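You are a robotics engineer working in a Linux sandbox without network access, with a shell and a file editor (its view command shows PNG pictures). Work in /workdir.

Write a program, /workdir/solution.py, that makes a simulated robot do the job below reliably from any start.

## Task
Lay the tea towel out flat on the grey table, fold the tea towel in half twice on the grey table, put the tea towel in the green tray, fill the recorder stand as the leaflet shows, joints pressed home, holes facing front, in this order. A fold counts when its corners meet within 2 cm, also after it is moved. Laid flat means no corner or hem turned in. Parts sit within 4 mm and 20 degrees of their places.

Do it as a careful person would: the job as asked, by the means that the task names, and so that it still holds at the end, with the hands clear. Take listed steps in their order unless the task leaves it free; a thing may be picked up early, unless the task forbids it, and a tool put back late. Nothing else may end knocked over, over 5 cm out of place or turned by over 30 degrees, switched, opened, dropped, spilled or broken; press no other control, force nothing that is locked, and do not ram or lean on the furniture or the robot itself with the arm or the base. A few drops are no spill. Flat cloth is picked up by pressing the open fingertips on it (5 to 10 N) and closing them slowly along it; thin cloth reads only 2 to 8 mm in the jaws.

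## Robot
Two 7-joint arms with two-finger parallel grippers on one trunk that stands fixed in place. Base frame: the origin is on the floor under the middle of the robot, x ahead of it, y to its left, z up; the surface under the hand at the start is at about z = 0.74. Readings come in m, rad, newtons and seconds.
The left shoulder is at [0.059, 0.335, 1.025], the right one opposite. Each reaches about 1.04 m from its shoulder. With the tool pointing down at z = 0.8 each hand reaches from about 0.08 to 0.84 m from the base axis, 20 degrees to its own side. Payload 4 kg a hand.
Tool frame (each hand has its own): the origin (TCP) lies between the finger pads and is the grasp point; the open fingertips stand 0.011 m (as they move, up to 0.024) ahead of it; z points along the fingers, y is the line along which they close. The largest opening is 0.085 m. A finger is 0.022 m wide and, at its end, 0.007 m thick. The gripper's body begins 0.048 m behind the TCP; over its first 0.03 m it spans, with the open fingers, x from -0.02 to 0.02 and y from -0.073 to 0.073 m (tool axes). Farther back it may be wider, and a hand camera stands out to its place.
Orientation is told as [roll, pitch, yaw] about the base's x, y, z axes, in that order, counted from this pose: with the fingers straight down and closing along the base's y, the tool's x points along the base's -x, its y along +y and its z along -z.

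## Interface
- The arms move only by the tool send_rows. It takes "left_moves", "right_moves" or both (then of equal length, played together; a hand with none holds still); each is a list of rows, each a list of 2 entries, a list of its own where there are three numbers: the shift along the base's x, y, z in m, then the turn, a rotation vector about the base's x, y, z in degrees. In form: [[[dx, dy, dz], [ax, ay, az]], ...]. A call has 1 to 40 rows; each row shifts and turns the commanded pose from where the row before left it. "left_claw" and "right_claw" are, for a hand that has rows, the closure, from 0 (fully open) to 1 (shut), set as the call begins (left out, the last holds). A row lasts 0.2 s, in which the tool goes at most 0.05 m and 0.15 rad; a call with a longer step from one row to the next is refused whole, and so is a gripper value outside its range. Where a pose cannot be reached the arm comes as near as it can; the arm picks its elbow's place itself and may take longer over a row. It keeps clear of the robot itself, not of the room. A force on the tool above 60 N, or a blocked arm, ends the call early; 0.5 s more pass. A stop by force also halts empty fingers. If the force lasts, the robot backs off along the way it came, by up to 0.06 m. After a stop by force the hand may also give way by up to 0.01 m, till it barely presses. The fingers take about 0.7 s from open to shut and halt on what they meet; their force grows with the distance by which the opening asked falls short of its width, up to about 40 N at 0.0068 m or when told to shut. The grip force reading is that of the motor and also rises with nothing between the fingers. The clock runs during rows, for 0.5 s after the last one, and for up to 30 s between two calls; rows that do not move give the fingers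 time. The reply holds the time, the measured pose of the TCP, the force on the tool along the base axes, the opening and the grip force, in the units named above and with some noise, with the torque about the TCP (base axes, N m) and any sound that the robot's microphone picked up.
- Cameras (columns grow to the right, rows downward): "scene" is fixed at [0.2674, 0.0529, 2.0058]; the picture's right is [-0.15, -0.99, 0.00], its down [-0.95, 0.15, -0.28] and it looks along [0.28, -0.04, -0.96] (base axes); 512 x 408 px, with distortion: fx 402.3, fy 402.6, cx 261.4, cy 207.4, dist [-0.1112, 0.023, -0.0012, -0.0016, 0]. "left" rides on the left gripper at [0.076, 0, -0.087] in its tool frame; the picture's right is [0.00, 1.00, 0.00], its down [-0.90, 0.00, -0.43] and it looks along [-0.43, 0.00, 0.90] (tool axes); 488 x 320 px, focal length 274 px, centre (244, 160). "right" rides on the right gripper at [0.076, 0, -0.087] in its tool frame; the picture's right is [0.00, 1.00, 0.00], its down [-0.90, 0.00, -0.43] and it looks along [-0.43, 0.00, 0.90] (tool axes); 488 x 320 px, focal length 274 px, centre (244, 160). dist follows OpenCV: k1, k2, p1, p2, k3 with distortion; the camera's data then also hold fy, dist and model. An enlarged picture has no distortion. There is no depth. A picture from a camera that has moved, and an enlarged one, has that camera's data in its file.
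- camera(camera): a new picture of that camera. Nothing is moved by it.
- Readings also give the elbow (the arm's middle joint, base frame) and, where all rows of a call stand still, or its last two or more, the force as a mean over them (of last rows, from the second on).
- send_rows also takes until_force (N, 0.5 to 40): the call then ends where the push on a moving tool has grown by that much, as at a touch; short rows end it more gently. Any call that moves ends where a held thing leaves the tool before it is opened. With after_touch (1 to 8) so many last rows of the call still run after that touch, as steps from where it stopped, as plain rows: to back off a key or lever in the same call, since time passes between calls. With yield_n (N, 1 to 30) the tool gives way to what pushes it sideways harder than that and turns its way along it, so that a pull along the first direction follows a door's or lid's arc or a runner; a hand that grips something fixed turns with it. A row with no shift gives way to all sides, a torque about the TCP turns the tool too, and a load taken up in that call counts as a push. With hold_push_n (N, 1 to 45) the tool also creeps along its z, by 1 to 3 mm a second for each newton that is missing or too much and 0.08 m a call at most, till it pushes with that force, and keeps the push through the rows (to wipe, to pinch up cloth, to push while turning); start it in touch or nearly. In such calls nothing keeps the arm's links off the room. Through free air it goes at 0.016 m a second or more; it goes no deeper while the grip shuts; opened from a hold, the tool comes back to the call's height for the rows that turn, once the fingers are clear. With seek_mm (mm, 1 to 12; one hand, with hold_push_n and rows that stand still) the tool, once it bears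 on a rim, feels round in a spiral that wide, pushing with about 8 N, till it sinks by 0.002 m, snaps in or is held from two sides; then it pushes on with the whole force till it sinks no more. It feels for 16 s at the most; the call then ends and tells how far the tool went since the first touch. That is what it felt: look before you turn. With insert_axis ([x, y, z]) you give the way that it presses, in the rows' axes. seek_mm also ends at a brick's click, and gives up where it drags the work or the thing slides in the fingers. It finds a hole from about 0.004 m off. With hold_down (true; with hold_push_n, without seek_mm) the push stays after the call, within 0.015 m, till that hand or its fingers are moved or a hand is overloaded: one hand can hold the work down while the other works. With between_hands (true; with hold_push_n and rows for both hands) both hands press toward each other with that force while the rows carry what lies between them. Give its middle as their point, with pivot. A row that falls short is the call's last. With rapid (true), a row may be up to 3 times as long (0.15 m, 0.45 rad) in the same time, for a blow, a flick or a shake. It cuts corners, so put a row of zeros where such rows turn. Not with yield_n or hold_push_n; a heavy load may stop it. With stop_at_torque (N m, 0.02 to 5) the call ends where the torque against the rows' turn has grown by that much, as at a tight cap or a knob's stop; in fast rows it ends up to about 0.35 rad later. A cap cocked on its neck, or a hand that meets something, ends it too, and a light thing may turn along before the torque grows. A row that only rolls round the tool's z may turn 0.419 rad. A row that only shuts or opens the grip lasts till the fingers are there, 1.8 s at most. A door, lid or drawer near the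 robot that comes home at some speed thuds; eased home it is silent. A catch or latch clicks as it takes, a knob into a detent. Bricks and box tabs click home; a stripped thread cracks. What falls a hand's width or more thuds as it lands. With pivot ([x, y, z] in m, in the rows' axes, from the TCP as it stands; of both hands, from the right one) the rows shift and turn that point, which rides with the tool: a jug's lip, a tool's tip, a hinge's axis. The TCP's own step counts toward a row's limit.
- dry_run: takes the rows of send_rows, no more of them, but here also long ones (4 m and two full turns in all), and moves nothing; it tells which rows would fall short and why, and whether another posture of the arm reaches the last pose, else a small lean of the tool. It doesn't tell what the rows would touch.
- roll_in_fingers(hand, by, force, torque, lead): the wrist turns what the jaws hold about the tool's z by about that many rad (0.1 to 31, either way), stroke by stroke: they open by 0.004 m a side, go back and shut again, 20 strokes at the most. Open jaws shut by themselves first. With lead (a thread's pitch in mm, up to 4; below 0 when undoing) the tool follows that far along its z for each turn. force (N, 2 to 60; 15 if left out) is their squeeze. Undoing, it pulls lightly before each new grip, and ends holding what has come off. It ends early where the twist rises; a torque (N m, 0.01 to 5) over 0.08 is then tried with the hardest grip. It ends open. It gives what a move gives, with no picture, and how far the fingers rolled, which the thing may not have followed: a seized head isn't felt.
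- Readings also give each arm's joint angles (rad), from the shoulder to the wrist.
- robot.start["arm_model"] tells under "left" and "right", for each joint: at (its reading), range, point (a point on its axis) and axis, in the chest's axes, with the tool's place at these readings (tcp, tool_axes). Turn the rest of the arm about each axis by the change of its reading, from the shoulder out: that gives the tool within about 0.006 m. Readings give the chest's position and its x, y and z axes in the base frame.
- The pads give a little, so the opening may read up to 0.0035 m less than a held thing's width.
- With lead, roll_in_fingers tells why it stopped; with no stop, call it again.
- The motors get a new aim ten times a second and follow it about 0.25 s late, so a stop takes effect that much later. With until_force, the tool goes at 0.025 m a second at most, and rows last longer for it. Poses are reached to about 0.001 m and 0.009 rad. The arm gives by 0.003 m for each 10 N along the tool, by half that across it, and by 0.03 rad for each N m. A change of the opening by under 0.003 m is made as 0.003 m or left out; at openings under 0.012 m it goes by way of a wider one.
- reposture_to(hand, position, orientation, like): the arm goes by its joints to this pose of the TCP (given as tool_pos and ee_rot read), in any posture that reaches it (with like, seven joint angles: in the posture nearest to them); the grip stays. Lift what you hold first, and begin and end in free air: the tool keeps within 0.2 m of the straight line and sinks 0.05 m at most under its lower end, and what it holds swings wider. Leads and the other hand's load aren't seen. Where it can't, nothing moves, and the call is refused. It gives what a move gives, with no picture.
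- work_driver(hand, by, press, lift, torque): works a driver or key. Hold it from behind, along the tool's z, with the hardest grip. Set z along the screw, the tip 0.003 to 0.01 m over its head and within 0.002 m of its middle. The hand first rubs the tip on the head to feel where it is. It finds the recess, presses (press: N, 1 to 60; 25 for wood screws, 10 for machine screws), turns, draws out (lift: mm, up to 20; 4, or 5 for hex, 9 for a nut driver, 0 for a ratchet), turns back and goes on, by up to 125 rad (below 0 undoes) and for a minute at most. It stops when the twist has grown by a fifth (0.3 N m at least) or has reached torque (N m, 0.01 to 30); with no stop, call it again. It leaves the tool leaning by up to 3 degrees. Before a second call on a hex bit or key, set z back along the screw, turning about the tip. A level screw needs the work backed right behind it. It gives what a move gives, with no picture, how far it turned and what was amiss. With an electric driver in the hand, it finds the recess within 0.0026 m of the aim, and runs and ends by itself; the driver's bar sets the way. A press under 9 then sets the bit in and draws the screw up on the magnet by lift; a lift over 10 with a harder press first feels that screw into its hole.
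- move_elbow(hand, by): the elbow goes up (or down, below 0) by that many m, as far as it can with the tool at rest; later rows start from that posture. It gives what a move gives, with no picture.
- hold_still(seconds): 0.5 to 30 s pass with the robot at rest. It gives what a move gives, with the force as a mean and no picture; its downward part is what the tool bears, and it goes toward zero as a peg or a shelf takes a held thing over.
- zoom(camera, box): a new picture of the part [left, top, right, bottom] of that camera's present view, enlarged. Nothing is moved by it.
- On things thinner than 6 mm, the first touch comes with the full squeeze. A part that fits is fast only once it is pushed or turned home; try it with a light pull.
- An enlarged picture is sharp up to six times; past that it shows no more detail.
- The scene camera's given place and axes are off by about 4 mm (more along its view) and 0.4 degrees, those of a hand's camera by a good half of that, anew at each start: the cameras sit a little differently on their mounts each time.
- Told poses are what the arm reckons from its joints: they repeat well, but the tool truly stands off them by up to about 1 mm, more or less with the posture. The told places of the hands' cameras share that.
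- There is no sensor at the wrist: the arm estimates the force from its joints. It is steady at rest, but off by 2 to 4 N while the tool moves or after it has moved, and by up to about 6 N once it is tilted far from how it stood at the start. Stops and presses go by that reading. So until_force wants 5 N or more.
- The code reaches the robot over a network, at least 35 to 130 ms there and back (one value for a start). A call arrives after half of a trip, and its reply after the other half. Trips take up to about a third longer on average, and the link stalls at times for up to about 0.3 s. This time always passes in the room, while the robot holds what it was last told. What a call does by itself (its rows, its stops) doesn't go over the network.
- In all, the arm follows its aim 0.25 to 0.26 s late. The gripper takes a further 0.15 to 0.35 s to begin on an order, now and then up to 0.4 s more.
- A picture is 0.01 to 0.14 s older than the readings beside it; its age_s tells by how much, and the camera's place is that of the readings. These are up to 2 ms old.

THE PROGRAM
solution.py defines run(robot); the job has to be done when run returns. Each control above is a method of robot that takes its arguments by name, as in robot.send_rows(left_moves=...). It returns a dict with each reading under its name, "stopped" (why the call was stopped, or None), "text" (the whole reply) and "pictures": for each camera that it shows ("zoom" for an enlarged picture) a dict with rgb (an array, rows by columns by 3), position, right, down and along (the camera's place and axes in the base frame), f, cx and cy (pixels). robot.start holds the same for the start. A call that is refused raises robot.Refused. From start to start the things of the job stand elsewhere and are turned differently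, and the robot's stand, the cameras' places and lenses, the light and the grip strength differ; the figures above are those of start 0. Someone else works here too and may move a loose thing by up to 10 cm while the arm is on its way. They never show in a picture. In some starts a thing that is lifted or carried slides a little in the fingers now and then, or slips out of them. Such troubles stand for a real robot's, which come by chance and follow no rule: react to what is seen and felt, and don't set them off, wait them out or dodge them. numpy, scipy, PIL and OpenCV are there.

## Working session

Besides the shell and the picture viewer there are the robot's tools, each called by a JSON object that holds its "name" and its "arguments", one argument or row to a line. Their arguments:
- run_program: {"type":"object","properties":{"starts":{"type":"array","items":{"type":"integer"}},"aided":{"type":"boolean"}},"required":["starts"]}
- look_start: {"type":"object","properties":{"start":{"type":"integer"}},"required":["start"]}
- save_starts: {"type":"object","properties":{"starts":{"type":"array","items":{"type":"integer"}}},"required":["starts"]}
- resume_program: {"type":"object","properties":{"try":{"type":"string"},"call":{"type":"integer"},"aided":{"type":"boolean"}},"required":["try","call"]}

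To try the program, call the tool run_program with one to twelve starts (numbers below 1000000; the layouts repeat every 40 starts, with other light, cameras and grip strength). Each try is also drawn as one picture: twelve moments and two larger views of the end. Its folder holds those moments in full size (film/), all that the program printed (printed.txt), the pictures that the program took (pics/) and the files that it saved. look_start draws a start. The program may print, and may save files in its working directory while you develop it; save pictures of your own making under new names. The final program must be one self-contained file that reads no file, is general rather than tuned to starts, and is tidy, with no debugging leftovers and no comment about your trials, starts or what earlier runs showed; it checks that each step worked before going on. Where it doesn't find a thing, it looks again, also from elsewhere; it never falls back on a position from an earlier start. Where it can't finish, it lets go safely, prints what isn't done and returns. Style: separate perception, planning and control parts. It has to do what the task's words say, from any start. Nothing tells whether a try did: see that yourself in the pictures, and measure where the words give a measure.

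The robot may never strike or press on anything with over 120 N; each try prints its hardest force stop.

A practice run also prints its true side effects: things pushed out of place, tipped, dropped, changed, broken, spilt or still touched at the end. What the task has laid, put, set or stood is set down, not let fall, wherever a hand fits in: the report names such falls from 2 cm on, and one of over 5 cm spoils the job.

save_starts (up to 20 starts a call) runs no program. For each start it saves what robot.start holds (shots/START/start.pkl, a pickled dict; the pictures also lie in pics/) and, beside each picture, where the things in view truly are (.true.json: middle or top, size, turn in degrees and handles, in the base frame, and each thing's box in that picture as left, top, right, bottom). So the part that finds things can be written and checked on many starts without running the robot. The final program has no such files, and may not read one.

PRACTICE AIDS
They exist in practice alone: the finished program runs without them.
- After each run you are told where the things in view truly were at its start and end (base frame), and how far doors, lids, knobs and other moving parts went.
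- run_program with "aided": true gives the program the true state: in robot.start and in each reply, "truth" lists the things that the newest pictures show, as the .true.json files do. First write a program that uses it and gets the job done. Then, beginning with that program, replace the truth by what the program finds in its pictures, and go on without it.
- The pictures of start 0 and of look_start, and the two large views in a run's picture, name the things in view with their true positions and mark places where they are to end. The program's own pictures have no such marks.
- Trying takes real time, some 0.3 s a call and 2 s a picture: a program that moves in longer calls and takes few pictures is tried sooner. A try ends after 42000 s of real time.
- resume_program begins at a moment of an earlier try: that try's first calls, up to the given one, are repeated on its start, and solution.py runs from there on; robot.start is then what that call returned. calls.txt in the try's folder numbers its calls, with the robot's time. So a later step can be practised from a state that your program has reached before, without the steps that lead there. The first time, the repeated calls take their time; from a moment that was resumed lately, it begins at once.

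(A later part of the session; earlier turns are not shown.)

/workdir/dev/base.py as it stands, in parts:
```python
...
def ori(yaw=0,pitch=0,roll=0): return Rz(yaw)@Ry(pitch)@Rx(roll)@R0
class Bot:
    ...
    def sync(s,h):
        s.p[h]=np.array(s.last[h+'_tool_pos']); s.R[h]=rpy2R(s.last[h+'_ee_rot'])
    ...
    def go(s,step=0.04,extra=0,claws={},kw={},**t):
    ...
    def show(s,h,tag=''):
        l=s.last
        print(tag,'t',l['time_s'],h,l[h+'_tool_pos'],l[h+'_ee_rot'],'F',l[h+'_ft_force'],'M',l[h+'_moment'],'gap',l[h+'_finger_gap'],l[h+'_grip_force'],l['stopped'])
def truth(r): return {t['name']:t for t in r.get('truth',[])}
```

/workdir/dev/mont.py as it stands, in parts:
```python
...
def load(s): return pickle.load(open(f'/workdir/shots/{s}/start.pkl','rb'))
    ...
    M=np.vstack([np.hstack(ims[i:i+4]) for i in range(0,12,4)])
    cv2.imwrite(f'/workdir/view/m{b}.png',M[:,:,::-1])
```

```bash
cd /workdir; cut -c1-900 runs/005_start1/printed.txt; cat runs/005_start1/calls.txt; ls runs/005_start1/pics runs/005_start1/film; cat > dev/mo.py <<'E'
import cv2,sys,numpy as np,glob
# usage: mo.py out cols scale files...
out,cols,sc=sys.argv[1],int(sys.argv[2]),float(sys.argv[3])
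fs=[]
for a in sys.argv[4:]: fs+=sorted(glob.glob(a))
ims=[cv2.imread(f) for f in fs]
ims=[cv2.resize(i,None,fx=sc,fy=sc,interpolation=cv2.INTER_AREA if sc<1 else cv2.INTER_CUBIC) for i in ims]
H=max(i.shape[0] for i in ims);W=max(i.shape[1] for i in ims)
rows=(len(ims)+cols-1)//cols
M=np.zeros((rows*H,cols*W,3),np.uint8)
for k,(i,f) in enumerate(zip(ims,fs)):
    cv2.putText(i,f.split('/')[-1][:-4],(3,14),0,0.45,(0,255,255),1)
    M[k//cols*H:k//cols*H+i.shape[0],k%cols*W:k%cols*W+i.shape[1]]=i
cv2.imwrite('/workdir/view/'+out+'.png',M); print(M.shape,len(ims))
E
python3 dev/mo.py a 3 1 'runs/005_start1/pics/00[1-9]*.png'
```

```text
/workdir/runs/005_start1 ['.link', 'solution.py', 'printed.txt', 'pics']
4.11841893196106 time_s: 2.5
left_tool_pos: [0.4505, 0.2991, 1.1002]
left_ee_rot: [0.0, 0.0, 0.0]
left_ft_force: [0.6, 0.1, -1.4]
left_moment: [-0.1, 0.01, -0.01]
left_finger_gap: 0.0853
left_grip_force: 0.1
left_joint angles: [-0.14, 0.202, -0.272, 1.466, 0.054, 1.482, 3.009]
left_elbow: [0.141, 0.3469, 1.437]
right_tool_pos: [0.5, -0.3595, 1.1001]
right_ee_rot: [0.0, -0.002, 0.0]
right_ft_force: [-0.1, -1.3, -0.6]
right_moment: [0.2, -0.08, -0.06]
right_finger_gap: 0.0853
right_grip_force: 0.0
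right_joint angles: [0.639, 0.443, 1.147, 1.346, -0.403, 1.599, -2.686]
right_elbow: [0.2151, -0.2269, 1.402]
left joints allow a turn about the tool's z of: [0.0, -6.283]
right joints allow a turn about the tool's z of: [0.873, -6.109]
chest position: [-0.0, 0.0001, 1.0249]
chest axes: [[1.0, 0.0, 0.0], [0.0, 1.0, 0.0], [0.0, 0.0, 1.0]] dict_keys(['stopped', 'text', 'time_s', 'left_tool_pos', 'left_ee_rot', 'left_ft_force', 'left_moment', 'left_finger_gap', 'left_grip_force', 'left_joint angles', 'left_elbow', 'right_tool_pos', 'right_ee_rot', 'right_ft_force', 'right_moment', 'right_finger_gap', 'right_grip_force', 'right_joint angles', 'right_elbow', "left joints allow a turn about the tool's z of", "right joints allow a turn about the tool's z of", 'chest position', 'chest axes', 'truth', 'pictures']) dict_keys([])
0.45598697662353516 taken dict_keys(['stopped', 'text', 'taken', 'truth', 'pictures'])
{'stopped': None, 'text': 'right hand would fall short: row 1 (row 1: joint 6, 7 at its end (1 is at the shoulder); short by 0.316 m and 0.0 rad; no clear posture reaches the last pose from here)', 'right hand would fall short': 'row 1 (row 1: joint 6, 7 at its end (1 is at the shoulder); short by 0.316 m and 0.0 rad; no clear posture reaches the last pose from here)', 'truth': [{'name': 'tea towel', 'centre': [0.645, -0.029, 0.756], 'corners': [[0.762, -0.101, 0.758], [0.764, 0.024, 0.745], [0.63, 0.097, 0.741], [0.522, -0.064, 0.743]], 'top_z': 0.794, 'own_corners': [[0.527, -0.063, 0.772], [0.603, -0.026, 0.741], [0.762, -0.101, 0.758], [0.63, 0.097, 0.741]], 'lies_open': 0.29}, {'name': 'grey table', 'top': [0.724, -0.016, 0.74], 'size': [1.18, 0.62], 'yaw': -88.0}, {'name': 'towel tray', 'top': [0.657, 0.32, 0.744], 'size': [0.219, 0.274], 'yaw': -91.0}, {'name': 'recorder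 stand', '
 t 5.9 right [0.4289, -0.3605, 0.9665] [0.002, -0.697, 0.0] F [-0.5, -1.7, -0.3] M [0.0, -0.06, 0.39] gap 0.0853 0.0 None
 t 9.2 right [0.5566, -0.2028, 0.9163] [0.0, -0.602, -1.211] F [1.0, 0.2, 1.2] M [0.02, 0.14, 0.08] gap 0.0853 0.0 None
1 2.5 s send_rows
2 2.6 s camera
3 2.7 s dry_run
4 5.9 s send_rows
5 5.9 s camera
6 6.0 s zoom
7 9.2 s send_rows
8 9.3 s camera
9 9.4 s camera
runs/005_start1/film:
00_0s.png
01_0s.png
02_6s.png
03_6s.png
04_6s.png
05_6s.png
06_9s.png
07_9s.png
08_9s.png
09_9s.png
10_9s.png
11_9s.png

runs/005_start1/pics:
000_left.json
000_left.png
000_right.json
000_right.png
000_scene.json
000_scene.png
002_right.json
002_right.png
006_right.json
006_right.png
007_zoom.json
007_zoom.png
009_right.json
009_right.png
010_scene.json
010_scene.png
(640, 1464, 3) 4
```

View /workdir/view/a.png

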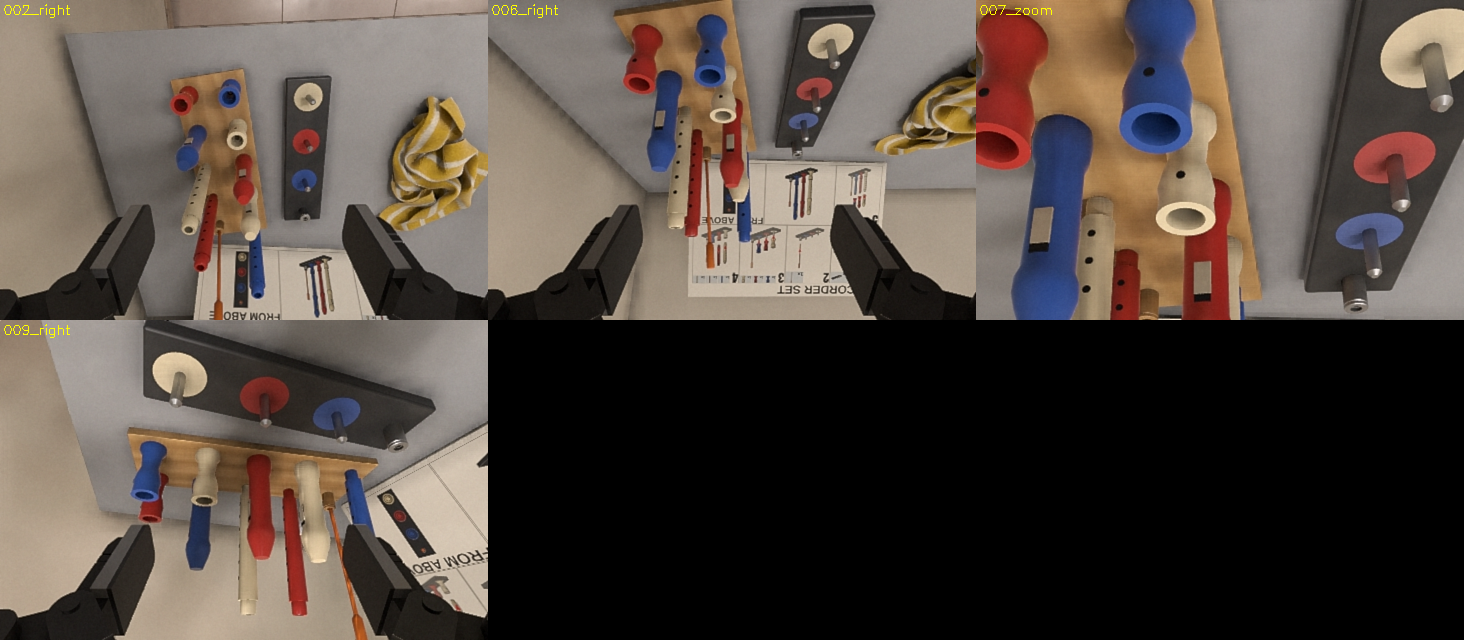

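```bash
cd /workdir; cat > solution.py <<'E'
import sys,os
sys.path.insert(0,'/workdir/dev')
from base import *
def tw(r):
    t=truth(r).get('tea towel')
    if t: print('   towel',t['own_corners'],t['lies_open'],t['top_z'])
Z=[[0,0,0],[0,0,0]]
def run(robot):
    b=Bot(robot); T=truth(robot.start)
    c=np.array(T['tea towel']['own_corners'][3])
    b.go(left=([0.6,0.02,1.0],ori(0)),right=([0.45,-0.4,1.15],ori(0)))
    robot.camera(camera='left')
    robot.zoom(camera='left',box=[80,30,324,190])
    p=c+[0.0,-0.022,0]
    b.go(left=([p[0],p[1],0.82],ori(20)),claws={'left':0.45}); b.show('left')
    robot.camera(camera='left')
    b.go(left=([p[0],p[1],0.775],None),extra=2); b.show('left')
    b.go(left=([p[0],p[1],0.745],None),step=0.003,kw=dict(until_force=6)); b.show('left','touch')
    robot.camera(camera='left')
    b.last=robot.send_rows(left_moves=[Z]*4,hold_push_n=7); b.show('left','push')
    for cl in (0.6,0.75,0.9,1.0):
        b.last=robot.send_rows(left_moves=[Z]*2,left_claw=cl,hold_push_n=7); b.show('left',f'cl{cl}')
    b.sync('left')
    tw(robot.camera(camera='left'))
    b.go(left=([p[0],p[1],0.85],None),step=0.02); b.show('left')
    tw(robot.camera(camera='left'))
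    t=time.time()
    b.go(left=([0.6,0.05,1.3],None),step=0.03,extra=3); b.show('left'); print(time.time()-t)
    tw(robot.camera(camera='scene'))
    b.go(right=([0.55,-0.3,1.12],ori(90,-30))); b.show('right')
    tw(robot.camera(camera='right'))
    tw(robot.camera(camera='left'))
E
```

```text
(no output)
```

{"name": "run_program", "arguments": {
  "starts": [1],
  "aided": true
}}

```text
start 1: the program ran to its end; ended at 23 s after 21 calls; force stops 0; side effects: drying towel is still touched; picture: runs/006_start1/film.png
truly, at the start (base frame, m): tea towel middle [0.645, -0.029, 0.756], its own corners [[0.527, -0.063, 0.772], [0.603, -0.026, 0.741], [0.762, -0.101, 0.758], [0.63, 0.097, 0.741]], 29% lying open; grey table top [0.724, -0.016, 0.74], turned -88.0 degrees; towel tray top [0.657, 0.32, 0.744], turned -91.0 degrees; recorder stand middle [0.624, -0.255, 0.765], turned -87.0 degrees; cleaning rod middle [0.773, -0.402, 0.855], turned -81.0 degrees; cream foot joint middle [0.571, -0.372, 0.781], turned -81.0 degrees; red foot joint middle [0.518, -0.449, 0.781], turned -81.0 degrees; blue foot joint middle [0.508, -0.382, 0.781], turned -81.0 degrees; cream middle joint middle [0.645, -0.429, 0.835], turned -81.0 degrees; cream head joint middle [0.697, -0.352, 0.811], turned -81.0 degrees; red middle joint middle [0.708, -0.419, 0.835], turned -81.0 degrees; red head joint middle [0.634, -0.362, 0.811], turned -81.0 degrees; blue middle joint middle [0.761, -0.342, 0.835], turned -81.0 degrees; blue head joint middle [0.582, -0.439, 0.811], turned -81.0 degrees; drying board middle [0.64, -0.395, 0.759], turned -81.0 degrees; green tray middle [0.657, 0.32, 0.755], turned -91.0 degrees
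truly, at the end (base frame, m): tea towel middle [0.607, 0.054, 0.879], its own corners [[0.567, 0.11, 0.758], [0.586, 0.035, 0.741], [0.629, 0.011, 0.858], [0.615, 0.064, 1.1]], 15% lying open; grey table top [0.724, -0.016, 0.74], turned -88.0 degrees; towel tray top [0.657, 0.32, 0.744], turned -91.0 degrees; recorder stand middle [0.624, -0.255, 0.765], turned -87.0 degrees; cleaning rod middle [0.773, -0.402, 0.855], turned -81.0 degrees; cream foot joint middle [0.571, -0.372, 0.781], turned -81.0 degrees; red foot joint middle [0.518, -0.449, 0.781], turned -81.0 degrees; blue foot joint middle [0.508, -0.382, 0.781], turned -81.0 degrees; cream middle joint middle [0.645, -0.429, 0.835], turned -81.0 degrees; cream head joint middle [0.697, -0.352, 0.811], turned -81.0 degrees; red middle joint middle [0.708, -0.419, 0.835], turned -81.0 degrees; red head joint middle [0.634, -0.362, 0.811], turned -81.0 degrees; blue middle joint middle [0.761, -0.342, 0.835], turned -81.0 degrees; blue head joint middle [0.582, -0.439, 0.811], turned -81.0 degrees; drying board middle [0.64, -0.395, 0.759], turned -81.0 degrees
 t 3.4 left [0.6298, 0.0745, 0.8197] [-0.002, 0.0, 0.349] F [0.4, 0.0, 0.6] M [-0.16, -0.09, -0.05] gap 0.0472 0.1 None
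 t 4.8 left [0.6294, 0.0752, 0.7747] [0.0, -0.002, 0.348] F [0.4, 1.5, -0.5] M [-0.37, -0.08, -0.07] gap 0.0472 0.0 None
touch t 6.8 left [0.6304, 0.0743, 0.763] [-0.002, -0.002, 0.348] F [-0.5, 1.1, 2.7] M [-0.24, -0.12, 0.0] gap 0.0472 0.0 stopped in row 7 (left hand): the force on the tool changed by as much as was asked; the commanded pose now lies on the row's line, as far along as the tool got
push t 8.2 left [0.6305, 0.0744, 0.7626] [-0.007, -0.004, 0.347] F [0.0, 1.0, 6.3] M [-0.25, -0.09, 0.04] gap 0.0476 0.7 None
cl0.6 t 10.0 left [0.6315, 0.0728, 0.7645] [-0.007, 0.0, 0.347] F [1.0, -0.3, 7.3] M [-0.34, 0.07, 0.1] gap 0.0321 1.4 None
cl0.75 t 11.9 left [0.6316, 0.0731, 0.7655] [-0.005, 0.0, 0.346] F [1.6, -0.6, 8.0] M [-0.44, 0.09, -0.06] gap 0.0209 1.0 None
cl0.9 t 13.5 left [0.6314, 0.0735, 0.7656] [-0.005, 0.002, 0.346] F [0.4, -0.4, 7.8] M [-0.15, 0.16, 0.09] gap 0.0056 1.6 None
cl1.0 t 14.9 left [0.6314, 0.0735, 0.7657] [-0.002, -0.005, 0.346] F [0.4, -0.6, 6.4] M [-0.12, 0.08, 0.05] gap 0.002 39.0 None
   towel [[0.527, -0.063, 0.773], [0.603, -0.026, 0.741], [0.763, -0.1, 0.76], [0.638, 0.076, 0.744]] 0.3 0.793
 t 16.5 left [0.6279, 0.0762, 0.8454] [0.001, -0.002, 0.345] F [-0.7, 0.2, 0.5] M [-0.17, -0.22, -0.02] gap 0.002 38.7 None
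   towel [[0.527, -0.064, 0.774], [0.603, -0.026, 0.741], [0.769, -0.095, 0.754], [0.634, 0.079, 0.824]] 0.3 0.839
 t 19.5 left [0.6086, 0.0614, 1.1211] [-0.001, -0.003, 0.345] F [0.2, -0.4, 0.0] M [0.04, -0.11, -0.04] gap 0.002 39.1 None
13.555107593536377
   towel [[0.546, 0.121, 0.762], [0.586, 0.035, 0.741], [0.664, 0.004, 0.859], [0.615, 0.064, 1.1]] 0.16 1.115
 t 22.6 right [0.5496, -0.3002, 1.1203] [0.002, -0.522, 1.569] F [-1.1, -0.7, -1.5] M [-0.01, -0.17, -0.06] gap 0.0853 0.1 None
   towel [[0.567, 0.11, 0.758], [0.586, 0.035, 0.741], [0.629, 0.011, 0.859], [0.615, 0.064, 1.1]] 0.15 1.115
   towel [[0.567, 0.11, 0.758], [0.586, 0.035, 0.741], [0.628, 0.011, 0.859], [0.615, 0.064, 1.1]] 0.15 1.115
```

```bash
cd /workdir; cat runs/006_start1/calls.txt | tr '\n' ';'; python3 dev/mo.py a 4 1 'runs/006_start1/pics/00[1-9]*.png' 'runs/006_start1/pics/0[1-9]*.png'
```

```text
1 1.7 s send_rows;2 1.7 s camera;3 1.8 s zoom;4 3.4 s send_rows;5 3.5 s camera;6 4.8 s send_rows;7 6.8 s send_rows;8 6.8 s camera;9 8.2 s send_rows;10 10.0 s send_rows;11 11.9 s send_rows;12 13.5 s send_rows;13 14.9 s send_rows;14 14.9 s camera;15 16.5 s send_rows;16 16.6 s camera;17 19.5 s send_rows;18 19.6 s camera;19 22.6 s send_rows;20 22.6 s camera;21 22.7 s camera;(1224, 2048, 3) 9
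```

View /workdir/view/a.png

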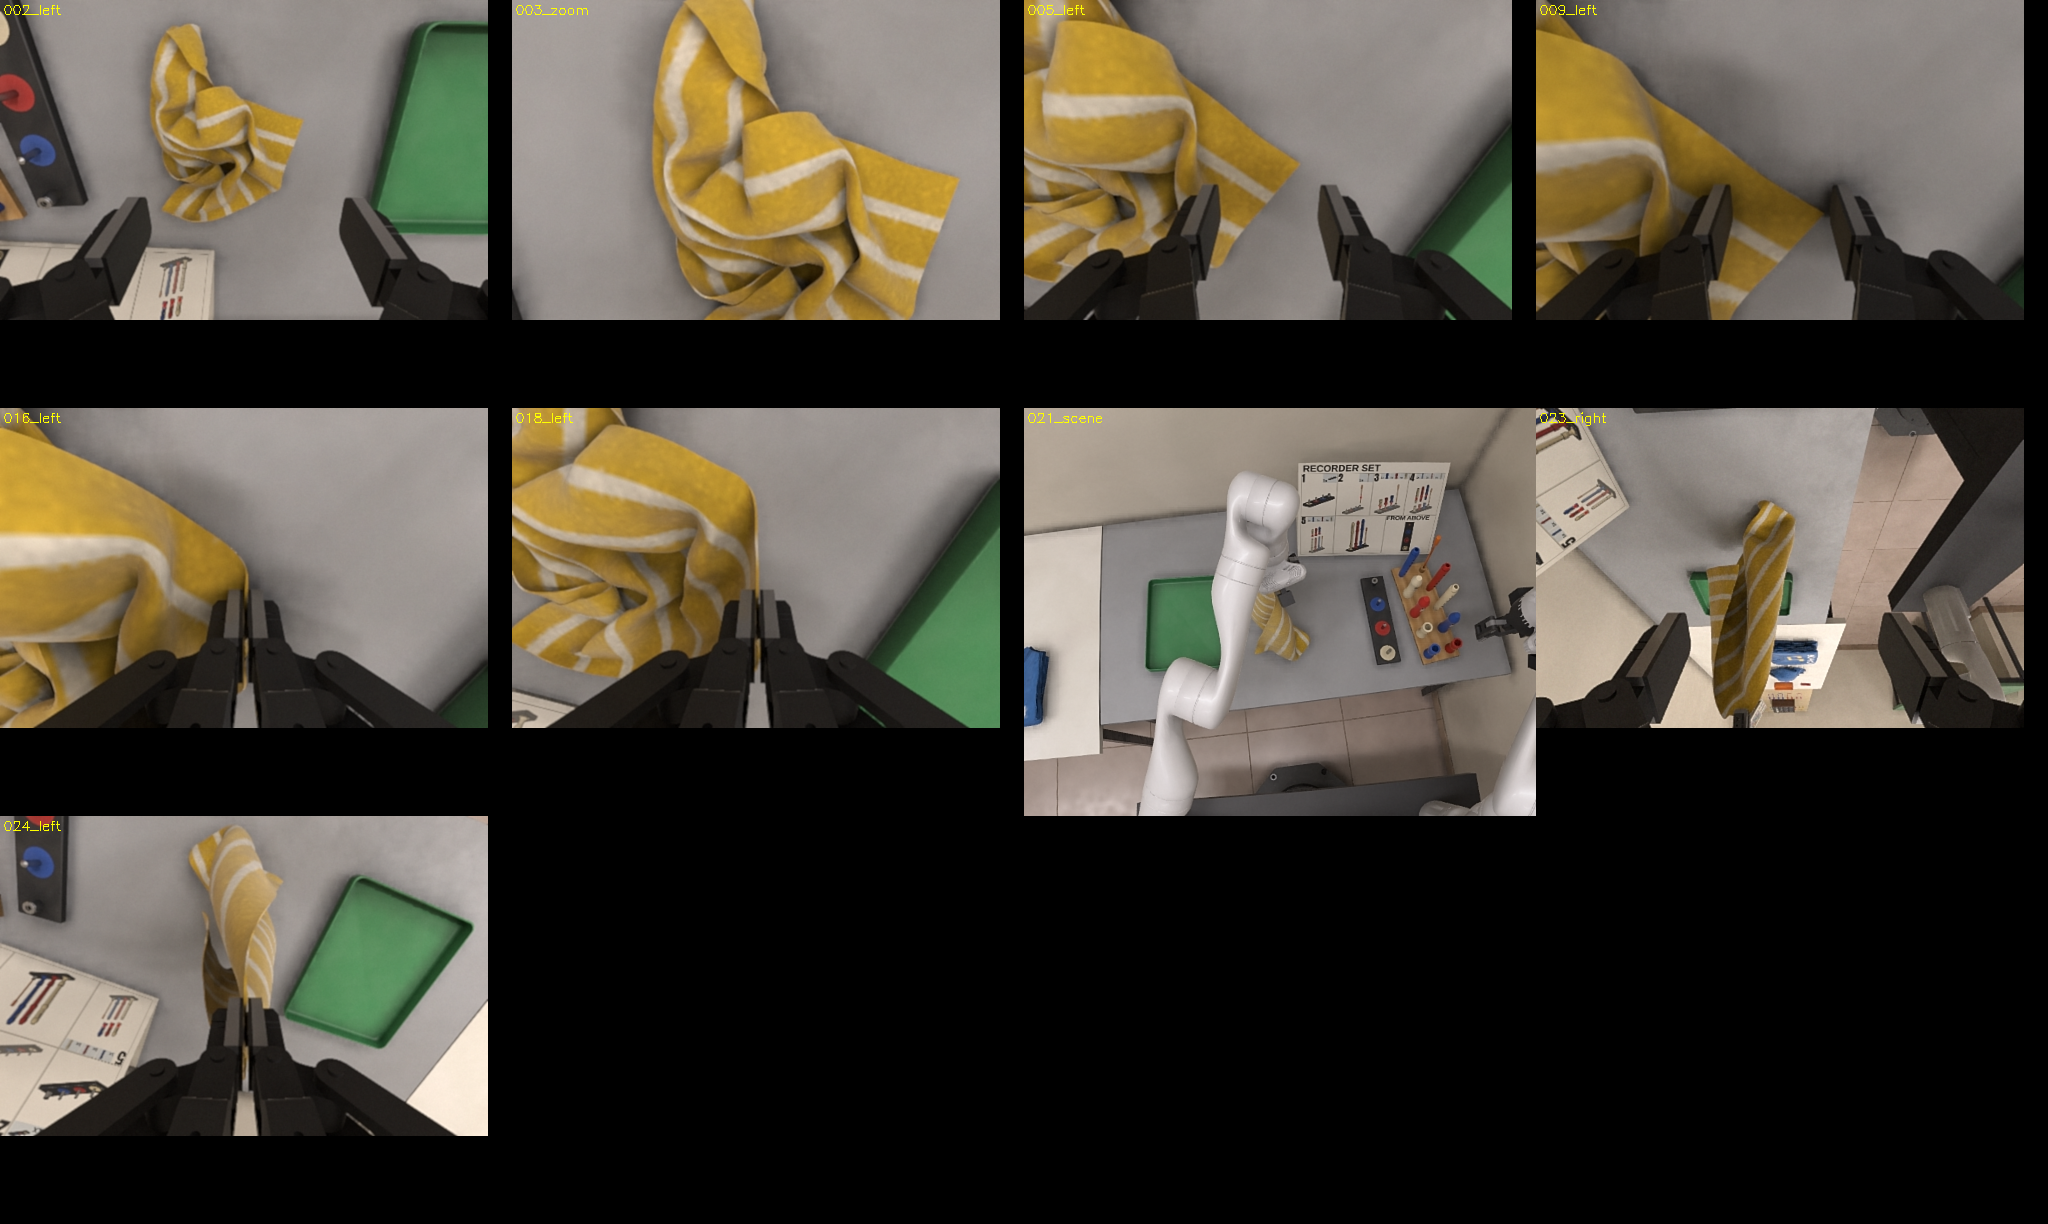

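```bash
cd /workdir
cat > dev/kin.py <<'E'
import numpy as np
from scipy.spatial.transform import Rotation as Rot
def rotm(a,t):
    K=np.array([[0,-a[2],a[1]],[a[2],0,-a[0]],[-a[1],a[0],0]])
    return np.eye(3)+np.sin(t)*K+(1-np.cos(t))*K@K
class Kin:
    def __init__(s,start,h):
        m=start['arm_model'][h]; c=np.array(start['chest position']); A=np.array(start['chest axes']).T
        s.at=np.array(m['at']); s.lim=np.array(m['range'])
        s.pt=np.array(m['point'])@A.T+c; s.ax=np.array(m['axis'])@A.T; s.ax/=np.linalg.norm(s.ax,axis=1)[:,None]
        s.tcp=A@np.array(m['tcp'])+c; s.Rt=Rot.from_matrix(A@np.array(m['tool_axes']).T).as_matrix()
    def fk(s,q):
        R=np.eye(3);t=np.zeros(3);P=[];A=[]
        for i in range(7):
            P.append(R@s.pt[i]+t);A.append(R@s.ax[i])
            Ri=rotm(s.ax[i],q[i]-s.at[i]); t=t+R@(s.pt[i]-Ri@s.pt[i]); R=R@Ri
        return R@s.tcp+t,R@s.Rt,np.array(P),np.array(A)
E
python3 - <<'E'
import sys; sys.path.insert(0,'/workdir/dev')
from kin import *; from mont import load
np.set_printoptions(precision=4,suppress=True)
for s in (0,1):
  st=load(s)
  for h in ('left','right'):
    k=Kin(st,h); p,R,P,A=k.fk(np.zeros(7)); print(h,p,R.ravel()); 
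    if s==0: print(np.hstack([P,A]))
for s in range(40):
  st=load(s); print(s,st['left_tool_pos'],st['left_joint angles'],st['right_tool_pos'],st['right_joint angles'])
E
```

```text
left [0.0598 0.3287 2.0695] [-1.      0.0004 -0.     -0.0004 -1.     -0.0001 -0.     -0.0001  1.    ]
[[ 0.06    0.33    0.8965  0.      0.     -1.    ]
 [ 0.0599  0.3354  1.0249 -0.0003  1.      0.    ]
 [ 0.06    0.3417  1.2353 -0.      0.      1.    ]
 [ 0.06    0.3353  1.4457 -0.0003  1.      0.    ]
 [ 0.0599  0.329   1.654  -0.0001 -0.0001  1.    ]
 [ 0.0599  0.3288  1.76   -0.0004  1.      0.0001]
 [ 0.0599  0.3287  1.9274 -0.     -0.0001  1.    ]]
right [ 0.0602 -0.3285  2.0696] [-1.      0.0003 -0.0001 -0.0003 -1.     -0.     -0.0001 -0.      1.    ]
[[ 0.0602 -0.33    0.8965  0.      0.      1.    ]
 [ 0.0602 -0.3353  1.0249 -0.0004  1.      0.    ]
 [ 0.0602 -0.3417  1.2353  0.     -0.     -1.    ]
 [ 0.0602 -0.3353  1.4457 -0.0004  1.     -0.    ]
 [ 0.0603 -0.3289  1.6541  0.      0.0001 -1.    ]
 [ 0.0603 -0.3288  1.7601 -0.0003  1.      0.    ]
 [ 0.0603 -0.3286  1.9275  0.0001  0.     -1.    ]]
left [0.0598 0.3288 2.0694] [-1.      0.0004  0.     -0.0004 -1.     -0.      0.     -0.      1.    ]
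right [ 0.06   -0.3285  2.0695] [-1.      0.0004 -0.0001 -0.0004 -1.     -0.     -0.0001 -0.      1.    ]
0 [0.5119, 0.1815, 1.0363] [-0.122, 0.51, -0.73, 1.347, 0.335, 1.408, 2.545] [0.4593, -0.2902, 1.0278] [-0.642, 0.433, -1.075, 1.611, 0.387, 1.333, 2.653]
1 [0.4529, 0.0791, 1.0635] [0.332, 0.405, -0.365, 1.321, 0.141, 1.442, 2.452] [0.4892, -0.4038, 1.0647] [0.564, 0.445, 1.145, 1.464, -0.405, 1.489, -2.566]
2 [0.3761, 0.0117, 1.0179] [0.824, 0.36, 0.054, 1.508, -0.019, 1.278, 2.374] [0.4509, -0.447, 1.0703] [0.483, 0.342, 1.093, 1.534, -0.304, 1.45, -2.52]
3 [0.5296, 0.1213, 0.993] [0.07, 0.606, -0.621, 1.304, 0.347, 1.339, 2.457] [0.5279, -0.3922, 1.0508] [0.511, 0.552, 1.122, 1.37, -0.492, 1.517, -2.569]
4 [0.5269, 0.1306, 0.981] [0.002, 0.625, -0.714, 1.353, 0.407, 1.312, 2.419] [0.524, -0.2729, 0.9964] [-0.461, 0.607, -0.991, 1.466, 0.513, 1.344, 2.578]
5 [0.3745, 0.0343, 1.0121] [0.747, 0.326, -0.007, 1.576, 0.002, 1.241, 2.388] [0.5481, -0.5156, 0.9988] [0.065, 0.618, 0.789, 1.297, -0.431, 1.396, -2.44]
6 [0.4488, 0.1004, 1.0412] [0.175, 0.403, -0.534, 1.428, 0.206, 1.367, 2.424] [0.4714, -0.2702, 1.0453] [-0.553, 0.445, -1.047, 1.525, 0.387, 1.396, 2.621]
7 [0.4526, 0.0813, 1.063] [0.337, 0.398, -0.349, 1.328, 0.134, 1.436, 2.461] [0.5207, -0.4148, 1.0249] [0.48, 0.565, 1.126, 1.449, -0.51, 1.443, -2.494]
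8 [0.5267, 0.1304, 0.9895] [0.005, 0.614, -0.702, 1.333, 0.387, 1.332, 2.435] [0.5021, -0.3759, 1.075] [0.616, 0.475, 1.173, 1.405, -0.436, 1.541, -2.615]
9 [0.5212, 0.1542, 1.0057] [0.003, 0.545, -0.607, 1.358, 0.307, 1.333, 2.527] [0.4561, -0.2955, 1.0319] [-0.693, 0.45, -1.148, 1.611, 0.419, 1.356, 2.63]
10 [0.4494, 0.0977, 1.0808] [0.281, 0.368, -0.387, 1.319, 0.136, 1.478, 2.484] [0.534, -0.5302, 0.9993] [0.019, 0.588, 0.745, 1.326, -0.394, 1.374, -2.424]
11 [0.4176, 0.1922, 1.0716] [-0.082, 0.22, -0.562, 1.564, 0.119, 1.391, 2.651] [0.4676, -0.2755, 1.0345] [-0.557, 0.429, -1.009, 1.566, 0.368, 1.354, 2.651]
12 [0.4392, 0.1363, 1.0445] [0.002, 0.363, -0.668, 1.501, 0.227, 1.356, 2.454] [0.4771, -0.2609, 1.0601] [-0.606, 0.571, -1.309, 1.464, 0.552, 1.518, 2.454]
13 [0.3763, -0.0063, 0.999] [0.853, 0.401, 0.059, 1.506, -0.024, 1.236, 2.351] [0.5504, -0.5291, 0.9844] [0.019, 0.637, 0.749, 1.297, -0.426, 1.365, -2.428]
14 [0.537, 0.0813, 0.9933] [0.265, 0.621, -0.4, 1.21, 0.234, 1.354, 2.496] [0.4976, -0.3888, 1.0744] [0.602, 0.476, 1.196, 1.415, -0.442, 1.539, -2.574]
15 [0.5376, 0.0779, 1.0299] [0.229, 0.627, -0.511, 1.108, 0.291, 1.475, 2.457] [0.507, -0.279, 0.9999] [-0.524, 0.585, -1.054, 1.52, 0.517, 1.337, 2.562]
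16 [0.3736, 0.0455, 1.0365] [0.66, 0.293, -0.099, 1.543, 0.03, 1.307, 2.377] [0.4973, -0.4271, 0.995] [0.492, 0.552, 1.141, 1.587, -0.511, 1.337, -2.426]
17 [0.5389, 0.0702, 1.0815] [0.316, 0.613, -0.4, 0.934, 0.225, 1.632, 2.508] [0.504, -0.3788, 1.0892] [0.607, 0.483, 1.199, 1.358, -0.45, 1.592, -2.604]
18 [0.3758, 0.0244, 1.0225] [0.689, 0.34, -0.106, 1.524, 0.037, 1.281, 2.339] [0.4966, -0.4488, 1.0491] [0.375, 0.463, 1.018, 1.445, -0.393, 1.449, -2.499]
19 [0.3761, 0.0075, 1.0269] [0.782, 0.36, -0.016, 1.477, 0.005, 1.306, 2.346] [0.4183, -0.4378, 1.0399] [0.723, 0.394, 1.428, 1.716, -0.398, 1.382, -2.37]
20 [0.4523, 0.0826, 1.0304] [0.25, 0.431, -0.48, 1.412, 0.199, 1.347, 2.405] [0.5037, -0.475, 1.0268] [0.246, 0.487, 0.904, 1.447, -0.382, 1.391, -2.47]
21 [0.542, 0.0399, 1.0754] [0.412, 0.654, -0.307, 0.862, 0.185, 1.646, 2.496] [0.5302, -0.3459, 1.0349] [0.628, 0.571, 1.147, 1.415, -0.517, 1.482, -2.641]
22 [0.5111, 0.1848, 0.9943] [-0.129, 0.532, -0.712, 1.452, 0.353, 1.288, 2.527] [0.5202, -0.2582, 0.9797] [-0.459, 0.651, -1.058, 1.508, 0.576, 1.321, 2.489]
23 [0.4451, 0.114, 1.0543] [0.099, 0.386, -0.609, 1.426, 0.22, 1.4, 2.431] [0.4887, -0.2372, 0.9875] [-0.34, 0.49, -0.836, 1.585, 0.379, 1.236, 2.578]
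24 [0.446, 0.1121, 1.0334] [0.12, 0.394, -0.576, 1.473, 0.216, 1.337, 2.431] [0.4577, -0.2937, 1.0479] [-0.768, 0.623, -1.477, 1.567, 0.623, 1.517, 2.417]
25 [0.4286, 0.167, 1.0696] [0.056, 0.258, -0.471, 1.513, 0.119, 1.398, 2.608] [0.5109, -0.1856, 1.0012] [-0.18, 0.553, -0.808, 1.436, 0.403, 1.323, 2.489]
26 [0.4539, 0.07, 1.0542] [0.429, 0.407, -0.234, 1.33, 0.091, 1.415, 2.484] [0.4911, -0.4123, 0.9867] [0.545, 0.543, 1.155, 1.635, -0.513, 1.304, -2.443]
27 [0.3737, 0.0462, 1.0585] [0.471, 0.3, -0.36, 1.482, 0.106, 1.379, 2.304] [0.5044, -0.4331, 1.0365] [0.45, 0.518, 1.114, 1.461, -0.463, 1.447, -2.475]
28 [0.4458, 0.1152, 1.0849] [0.178, 0.353, -0.487, 1.346, 0.164, 1.485, 2.485] [0.5241, -0.348, 0.9835] [0.668, 0.641, 1.213, 1.555, -0.609, 1.372, -2.538]
29 [0.515, 0.174, 1.0452] [-0.086, 0.51, -0.703, 1.307, 0.323, 1.438, 2.546] [0.4702, -0.2717, 1.0762] [-0.639, 0.524, -1.288, 1.445, 0.501, 1.541, 2.519]
30 [0.444, 0.1183, 1.0511] [0.253, 0.34, -0.354, 1.45, 0.117, 1.372, 2.531] [0.4811, -0.2529, 1.054] [-0.492, 0.475, -1.054, 1.464, 0.412, 1.44, 2.573]
31 [0.3764, -0.0045, 1.0023] [0.532, 0.431, -0.415, 1.492, 0.176, 1.253, 2.171] [0.4803, -0.5778, 0.9942] [-0.241, 0.483, 0.468, 1.433, -0.22, 1.278, -2.417]
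32 [0.4521, 0.0834, 1.0791] [0.346, 0.387, -0.332, 1.29, 0.124, 1.485, 2.477] [0.5276, -0.3743, 0.9925] [0.581, 0.618, 1.155, 1.517, -0.569, 1.381, -2.527]
33 [0.5343, 0.233, 0.9975] [-0.33, 0.625, -0.935, 1.403, 0.501, 1.363, 2.524] [0.431, -0.1588, 1.0743] [-0.091, 0.309, -0.719, 1.48, 0.206, 1.426, 2.506]
34 [0.5051, 0.201, 1.0477] [-0.173, 0.469, -0.73, 1.367, 0.309, 1.421, 2.595] [0.4661, -0.2799, 1.048] [-0.705, 0.616, -1.422, 1.536, 0.609, 1.511, 2.417]
35 [0.3754, 0.0322, 1.0267] [0.745, 0.319, -0.01, 1.536, 0.003, 1.285, 2.382] [0.5248, -0.5391, 0.9887] [0.012, 0.59, 0.759, 1.367, -0.403, 1.34, -2.389]
36 [0.5391, 0.0666, 1.0866] [0.356, 0.611, -0.326, 0.908, 0.185, 1.648, 2.529] [0.4475, -0.3088, 1.085] [-0.831, 0.503, -1.412, 1.503, 0.497, 1.553, 2.574]
37 [0.4445, 0.1178, 1.0752] [0.154, 0.353, -0.511, 1.381, 0.171, 1.452, 2.482] [0.4816, -0.2525, 1.0742] [-0.538, 0.525, -1.203, 1.405, 0.485, 1.536, 2.508]
38 [0.4525, 0.0802, 1.0487] [0.319, 0.408, -0.377, 1.365, 0.148, 1.396, 2.449] [0.4931, -0.2292, 1.0316] [-0.428, 0.552, -1.089, 1.464, 0.49, 1.415, 2.468]
39 [0.5327, 0.107, 0.9825] [0.133, 0.62, -0.553, 1.292, 0.321, 1.316, 2.459] [0.4612, -0.2875, 1.0556] [-0.74, 0.595, -1.429, 1.534, 0.588, 1.522, 2.447]
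```

```bash
cd /workdir; cat > solution.py <<'E'
import sys,os
sys.path.insert(0,'/workdir/dev')
from base import *
def tw(r):
    t=truth(r).get('tea towel')
    if t: print('   towel',t['own_corners'],t['lies_open'],t['top_z'])
Z=[[0,0,0],[0,0,0]]
def run(robot):
    b=Bot(robot)
    b.go(left=([0.6,0.06,1.05],ori(0,-20)),step=0.03); b.show('left')
    b.go(left=([0.6,0.04,1.33],ori(-20,-80)),step=0.03,extra=5); b.show('left'); print(b.last['left_joint angles'])
    b.go(right=([0.55,-0.3,1.1],ori(90,-40)),extra=5); b.show('right')
    tw(robot.camera(camera='right'))
    tw(robot.camera(camera='scene'))
    b.go(right=([0.4,-0.2,1.1],ori(50,-40)),extra=5); b.show('right')
    tw(robot.camera(camera='right'))
    b.go(right=([0.33,0.0,1.1],ori(10,-30)),extra=5); b.show('right')
    tw(robot.camera(camera='right'))
    b.go(right=([0.4,-0.3,1.1],ori(30,-30))); b.show('right')
    b.go(left=([0.8,0.04,1.24],ori(-20,-80)),step=0.02,extra=5); b.show('left')
    b.go(left=([0.4,0.04,0.80],ori(-10,0)),step=0.02,extra=5); b.show('left')
    b.go(right=([0.6,-0.15,1.1],ori(60,10))); b.show('right')
    tw(robot.camera(camera='right'))
    tw(robot.camera(camera='left'))
E
```

```text
(no output)
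```

{"name": "resume_program", "arguments": {
  "try": "runs/006_start1",
  "call": 15,
  "aided": true
}}

```text
start 1: the program ran to its end; ended at 49 s after 15 calls; force stops 0; side effects: drying towel is still touched; picture: runs/007_start1/film.png
truly, at the start (base frame, m): tea towel middle [0.645, -0.029, 0.756], its own corners [[0.527, -0.063, 0.772], [0.603, -0.026, 0.741], [0.762, -0.101, 0.758], [0.63, 0.097, 0.741]], 29% lying open; grey table top [0.724, -0.016, 0.74], turned -88.0 degrees; towel tray top [0.657, 0.32, 0.744], turned -91.0 degrees; recorder stand middle [0.624, -0.255, 0.765], turned -87.0 degrees; cleaning rod middle [0.773, -0.402, 0.855], turned -81.0 degrees; cream foot joint middle [0.571, -0.372, 0.781], turned -81.0 degrees; red foot joint middle [0.518, -0.449, 0.781], turned -81.0 degrees; blue foot joint middle [0.508, -0.382, 0.781], turned -81.0 degrees; cream middle joint middle [0.645, -0.429, 0.835], turned -81.0 degrees; cream head joint middle [0.697, -0.352, 0.811], turned -81.0 degrees; red middle joint middle [0.708, -0.419, 0.835], turned -81.0 degrees; red head joint middle [0.634, -0.362, 0.811], turned -81.0 degrees; blue middle joint middle [0.761, -0.342, 0.835], turned -81.0 degrees; blue head joint middle [0.582, -0.439, 0.811], turned -81.0 degrees; drying board middle [0.64, -0.395, 0.759], turned -81.0 degrees; green tray middle [0.657, 0.32, 0.755], turned -91.0 degrees
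truly, at the end (base frame, m): tea towel middle [0.565, 0.033, 0.754], its own corners [[0.687, 0.023, 0.741], [0.706, 0.057, 0.76], [0.557, 0.09, 0.747], [0.409, 0.039, 0.777]], 34% lying open; grey table top [0.724, -0.016, 0.74], turned -88.0 degrees; towel tray top [0.657, 0.32, 0.744], turned -91.0 degrees; recorder stand middle [0.624, -0.255, 0.765], turned -87.0 degrees; cleaning rod middle [0.773, -0.402, 0.855], turned -81.0 degrees; cream middle joint middle [0.645, -0.429, 0.835], turned -81.0 degrees; cream head joint middle [0.697, -0.352, 0.811], turned -81.0 degrees; red middle joint middle [0.708, -0.419, 0.835], turned -81.0 degrees; red head joint middle [0.634, -0.362, 0.811], turned -81.0 degrees; blue middle joint middle [0.761, -0.342, 0.835], turned -81.0 degrees; blue head joint middle [0.582, -0.439, 0.811], turned -81.0 degrees; green tray middle [0.657, 0.32, 0.755], turned -91.0 degrees; drying board middle [0.64, -0.395, 0.759], turned -81.0 degrees; leaflet middle [0.936, -0.244, 0.873], turned -93.0 degrees
 t 18.5 left [0.5999, 0.0609, 1.0493] [0.003, -0.344, 0.003] F [0.0, 1.6, -1.5] M [-0.34, -0.25, -0.05] gap 0.002 39.2 None
 t 22.4 left [0.6004, 0.0403, 1.3297] [0.007, -1.396, -0.352] F [0.9, 0.8, -1.9] M [-0.09, -0.46, -0.06] gap 0.002 38.9 None
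[0.499, 0.019, -0.134, 1.749, 1.63, 0.284, 1.463]
 t 26.6 right [0.55, -0.2996, 1.101] [-0.002, -0.698, 1.571] F [-1.0, 2.1, -1.5] M [-0.21, -0.16, -0.06] gap 0.0853 0.0 None
   towel [[0.601, 0.024, 0.975], [0.658, 0.048, 0.894], [0.668, 0.065, 1.108], [0.622, 0.033, 1.333]] 0.12 1.356
   towel [[0.601, 0.024, 0.975], [0.658, 0.046, 0.894], [0.668, 0.063, 1.108], [0.622, 0.033, 1.333]] 0.12 1.356
 t 29.5 right [0.4005, -0.1998, 1.1008] [-0.004, -0.7, 0.874] F [-0.3, -0.6, -0.8] M [0.2, -0.23, 0.2] gap 0.0853 0.0 None
   towel [[0.601, 0.027, 0.975], [0.661, 0.046, 0.894], [0.667, 0.07, 1.108], [0.622, 0.033, 1.333]] 0.12 1.356
 t 32.0 right [0.3358, -0.0159, 1.0997] [0.0, -0.537, 0.23] F [-0.8, -1.3, 0.0] M [0.11, -0.32, 0.19] gap 0.0853 0.2 None
   towel [[0.601, 0.027, 0.974], [0.662, 0.046, 0.893], [0.668, 0.067, 1.108], [0.622, 0.033, 1.333]] 0.13 1.356
 t 34.4 right [0.406, -0.3167, 1.1003] [0.005, -0.541, 0.576] F [-0.5, 0.9, -0.4] M [-0.25, -0.16, 0.07] gap 0.0853 0.1 None
 t 38.2 left [0.8003, 0.0407, 1.2395] [0.007, -1.396, -0.359] F [2.3, 1.6, 0.3] M [-0.06, -0.26, -0.19] gap 0.002 38.2 None
 t 45.8 left [0.4019, 0.0403, 0.7985] [-0.002, 0.003, -0.175] F [0.8, 1.6, -0.1] M [-0.33, 0.03, 0.05] gap 0.002 38.6 None
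 t 48.8 right [0.6065, -0.1669, 1.1004] [0.038, 0.161, 1.098] F [0.1, -1.9, -0.6] M [0.15, 0.09, -0.02] gap 0.0853 0.1 None
   towel [[0.687, 0.023, 0.741], [0.706, 0.057, 0.76], [0.557, 0.09, 0.747], [0.409, 0.039, 0.777]] 0.34 0.792
   towel [[0.687, 0.023, 0.741], [0.706, 0.057, 0.76], [0.557, 0.09, 0.747], [0.409, 0.039, 0.777]] 0.34 0.792
```

```bash
cd /workdir; ls runs/007_start1/pics/*.png | tr '\n' ' '; python3 dev/mo.py a 3 1 'runs/007_start1/pics/*[1-9]_*.png' 'runs/007_start1/pics/0[1-9]0_*.png'
```

```text
runs/007_start1/pics/024_right.png runs/007_start1/pics/025_scene.png runs/007_start1/pics/027_right.png runs/007_start1/pics/030_right.png runs/007_start1/pics/037_right.png runs/007_start1/pics/038_left.png (816, 1536, 3) 6
```

View /workdir/view/a.png

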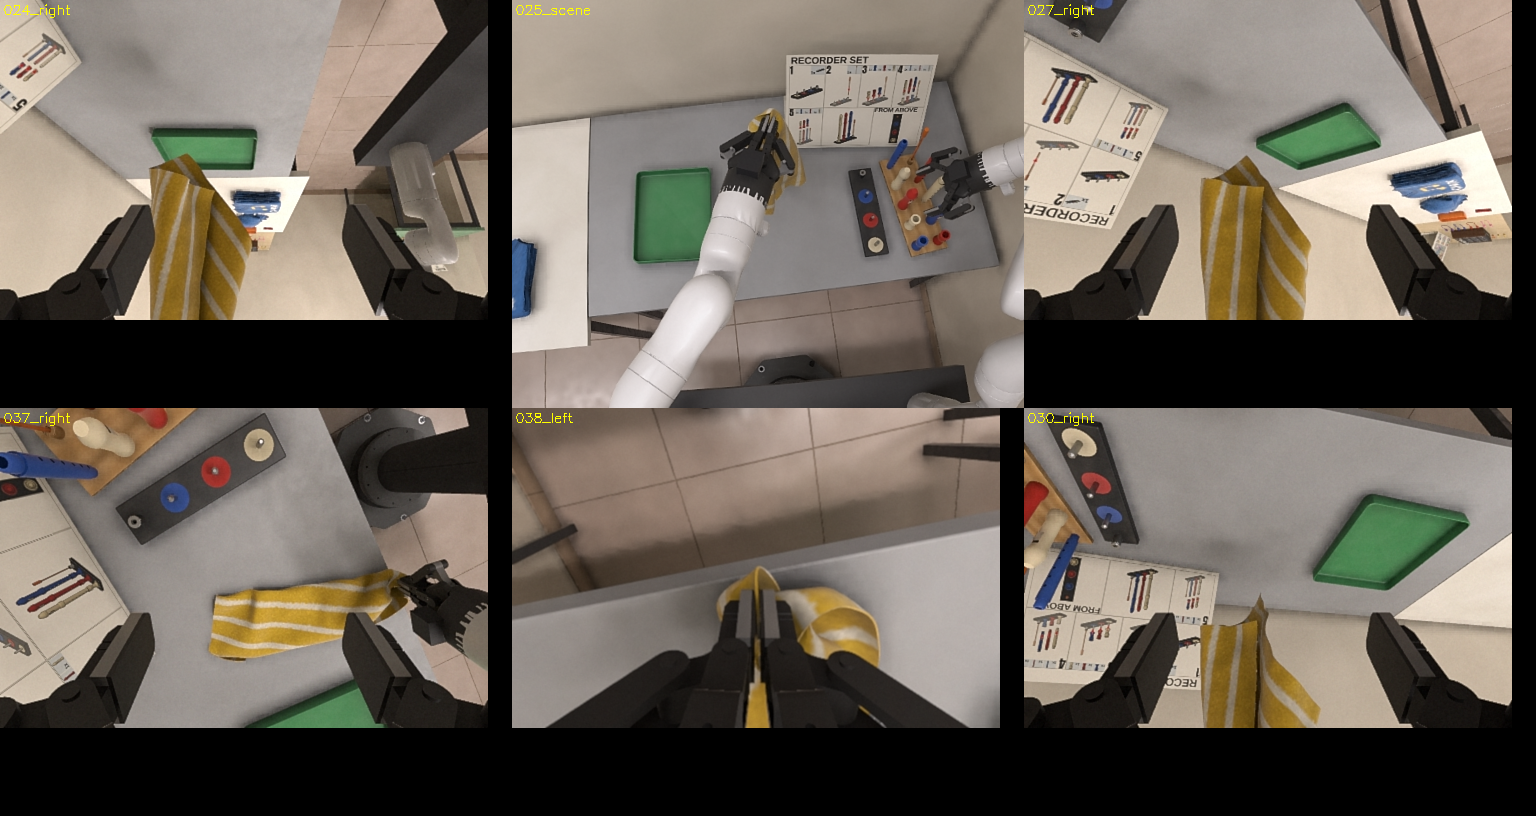

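```bash
cd /workdir; cat > dev/cam.py <<'E'
import numpy as np,cv2
def proj(c,P):
    d=np.atleast_2d(P)-np.array(c['position'])
    z=d@np.array(c['along']); x=d@np.array(c['right'])/z; y=d@np.array(c['down'])/z
    if 'dist' in c:
        k1,k2,p1,p2,k3=c['dist']; r=x*x+y*y; g=1+k1*r+k2*r*r+k3*r**3
        x,y=x*g+2*p1*x*y+p2*(r+2*x*x),y*g+p1*(r+2*y*y)+2*p2*x*y
    return np.c_[c['cx']+c['f']*x,c['cy']+c.get('fy',c['f'])*y]
def topview(c,rgb,cen,half,res,z=0.745):
    n=int(2*half/res); g=(np.arange(n)-n/2+.5)*res
    X,Y=np.meshgrid(cen[0]-g,cen[1]-g,indexing='ij')
    uv=proj(c,np.c_[X.ravel(),Y.ravel(),np.full(X.size,z)]).reshape(n,n,2).astype('f4')-.5
    return cv2.remap(rgb,uv[...,0],uv[...,1],cv2.INTER_CUBIC)
E
python3 - <<'E'
import sys,json; sys.path.insert(0,'/workdir/dev')
from cam import *; from mont import load
ims=[]
for s in range(40):
    st=load(s); t=[t for t in json.load(open(f'/workdir/shots/{s}/pics/000_scene.true.json'))['things'] if t['name']=='tea towel'][0]
    c=st['pictures']['left']; P=np.array(t['own_corners']); cen=proj(c,t['centre'])[0]
    k=1.15; M=np.array([[k,0,120-k*cen[0]],[0,k,120-k*cen[1]]])
    im=cv2.warpAffine(c['rgb'],M,(240,240),flags=cv2.INTER_CUBIC)
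    for i,p in enumerate(proj(c,P)):
        q=(M@[p[0],p[1],1]).astype(int); cv2.circle(im,tuple(q),6,(255,0,0) if P[i,2]<0.746 else (0,0,255),1); cv2.putText(im,str(i),tuple(q+5),0,.4,(0,0,0))
    cv2.putText(im,str(s),(3,15),0,.5,(255,0,0)); ims.append(im)
cv2.imwrite('/workdir/view/a.png',np.vstack([np.hstack(ims[i:i+8]) for i in range(0,40,8)])[:,:,::-1])
E
```

```text
(no output)
```

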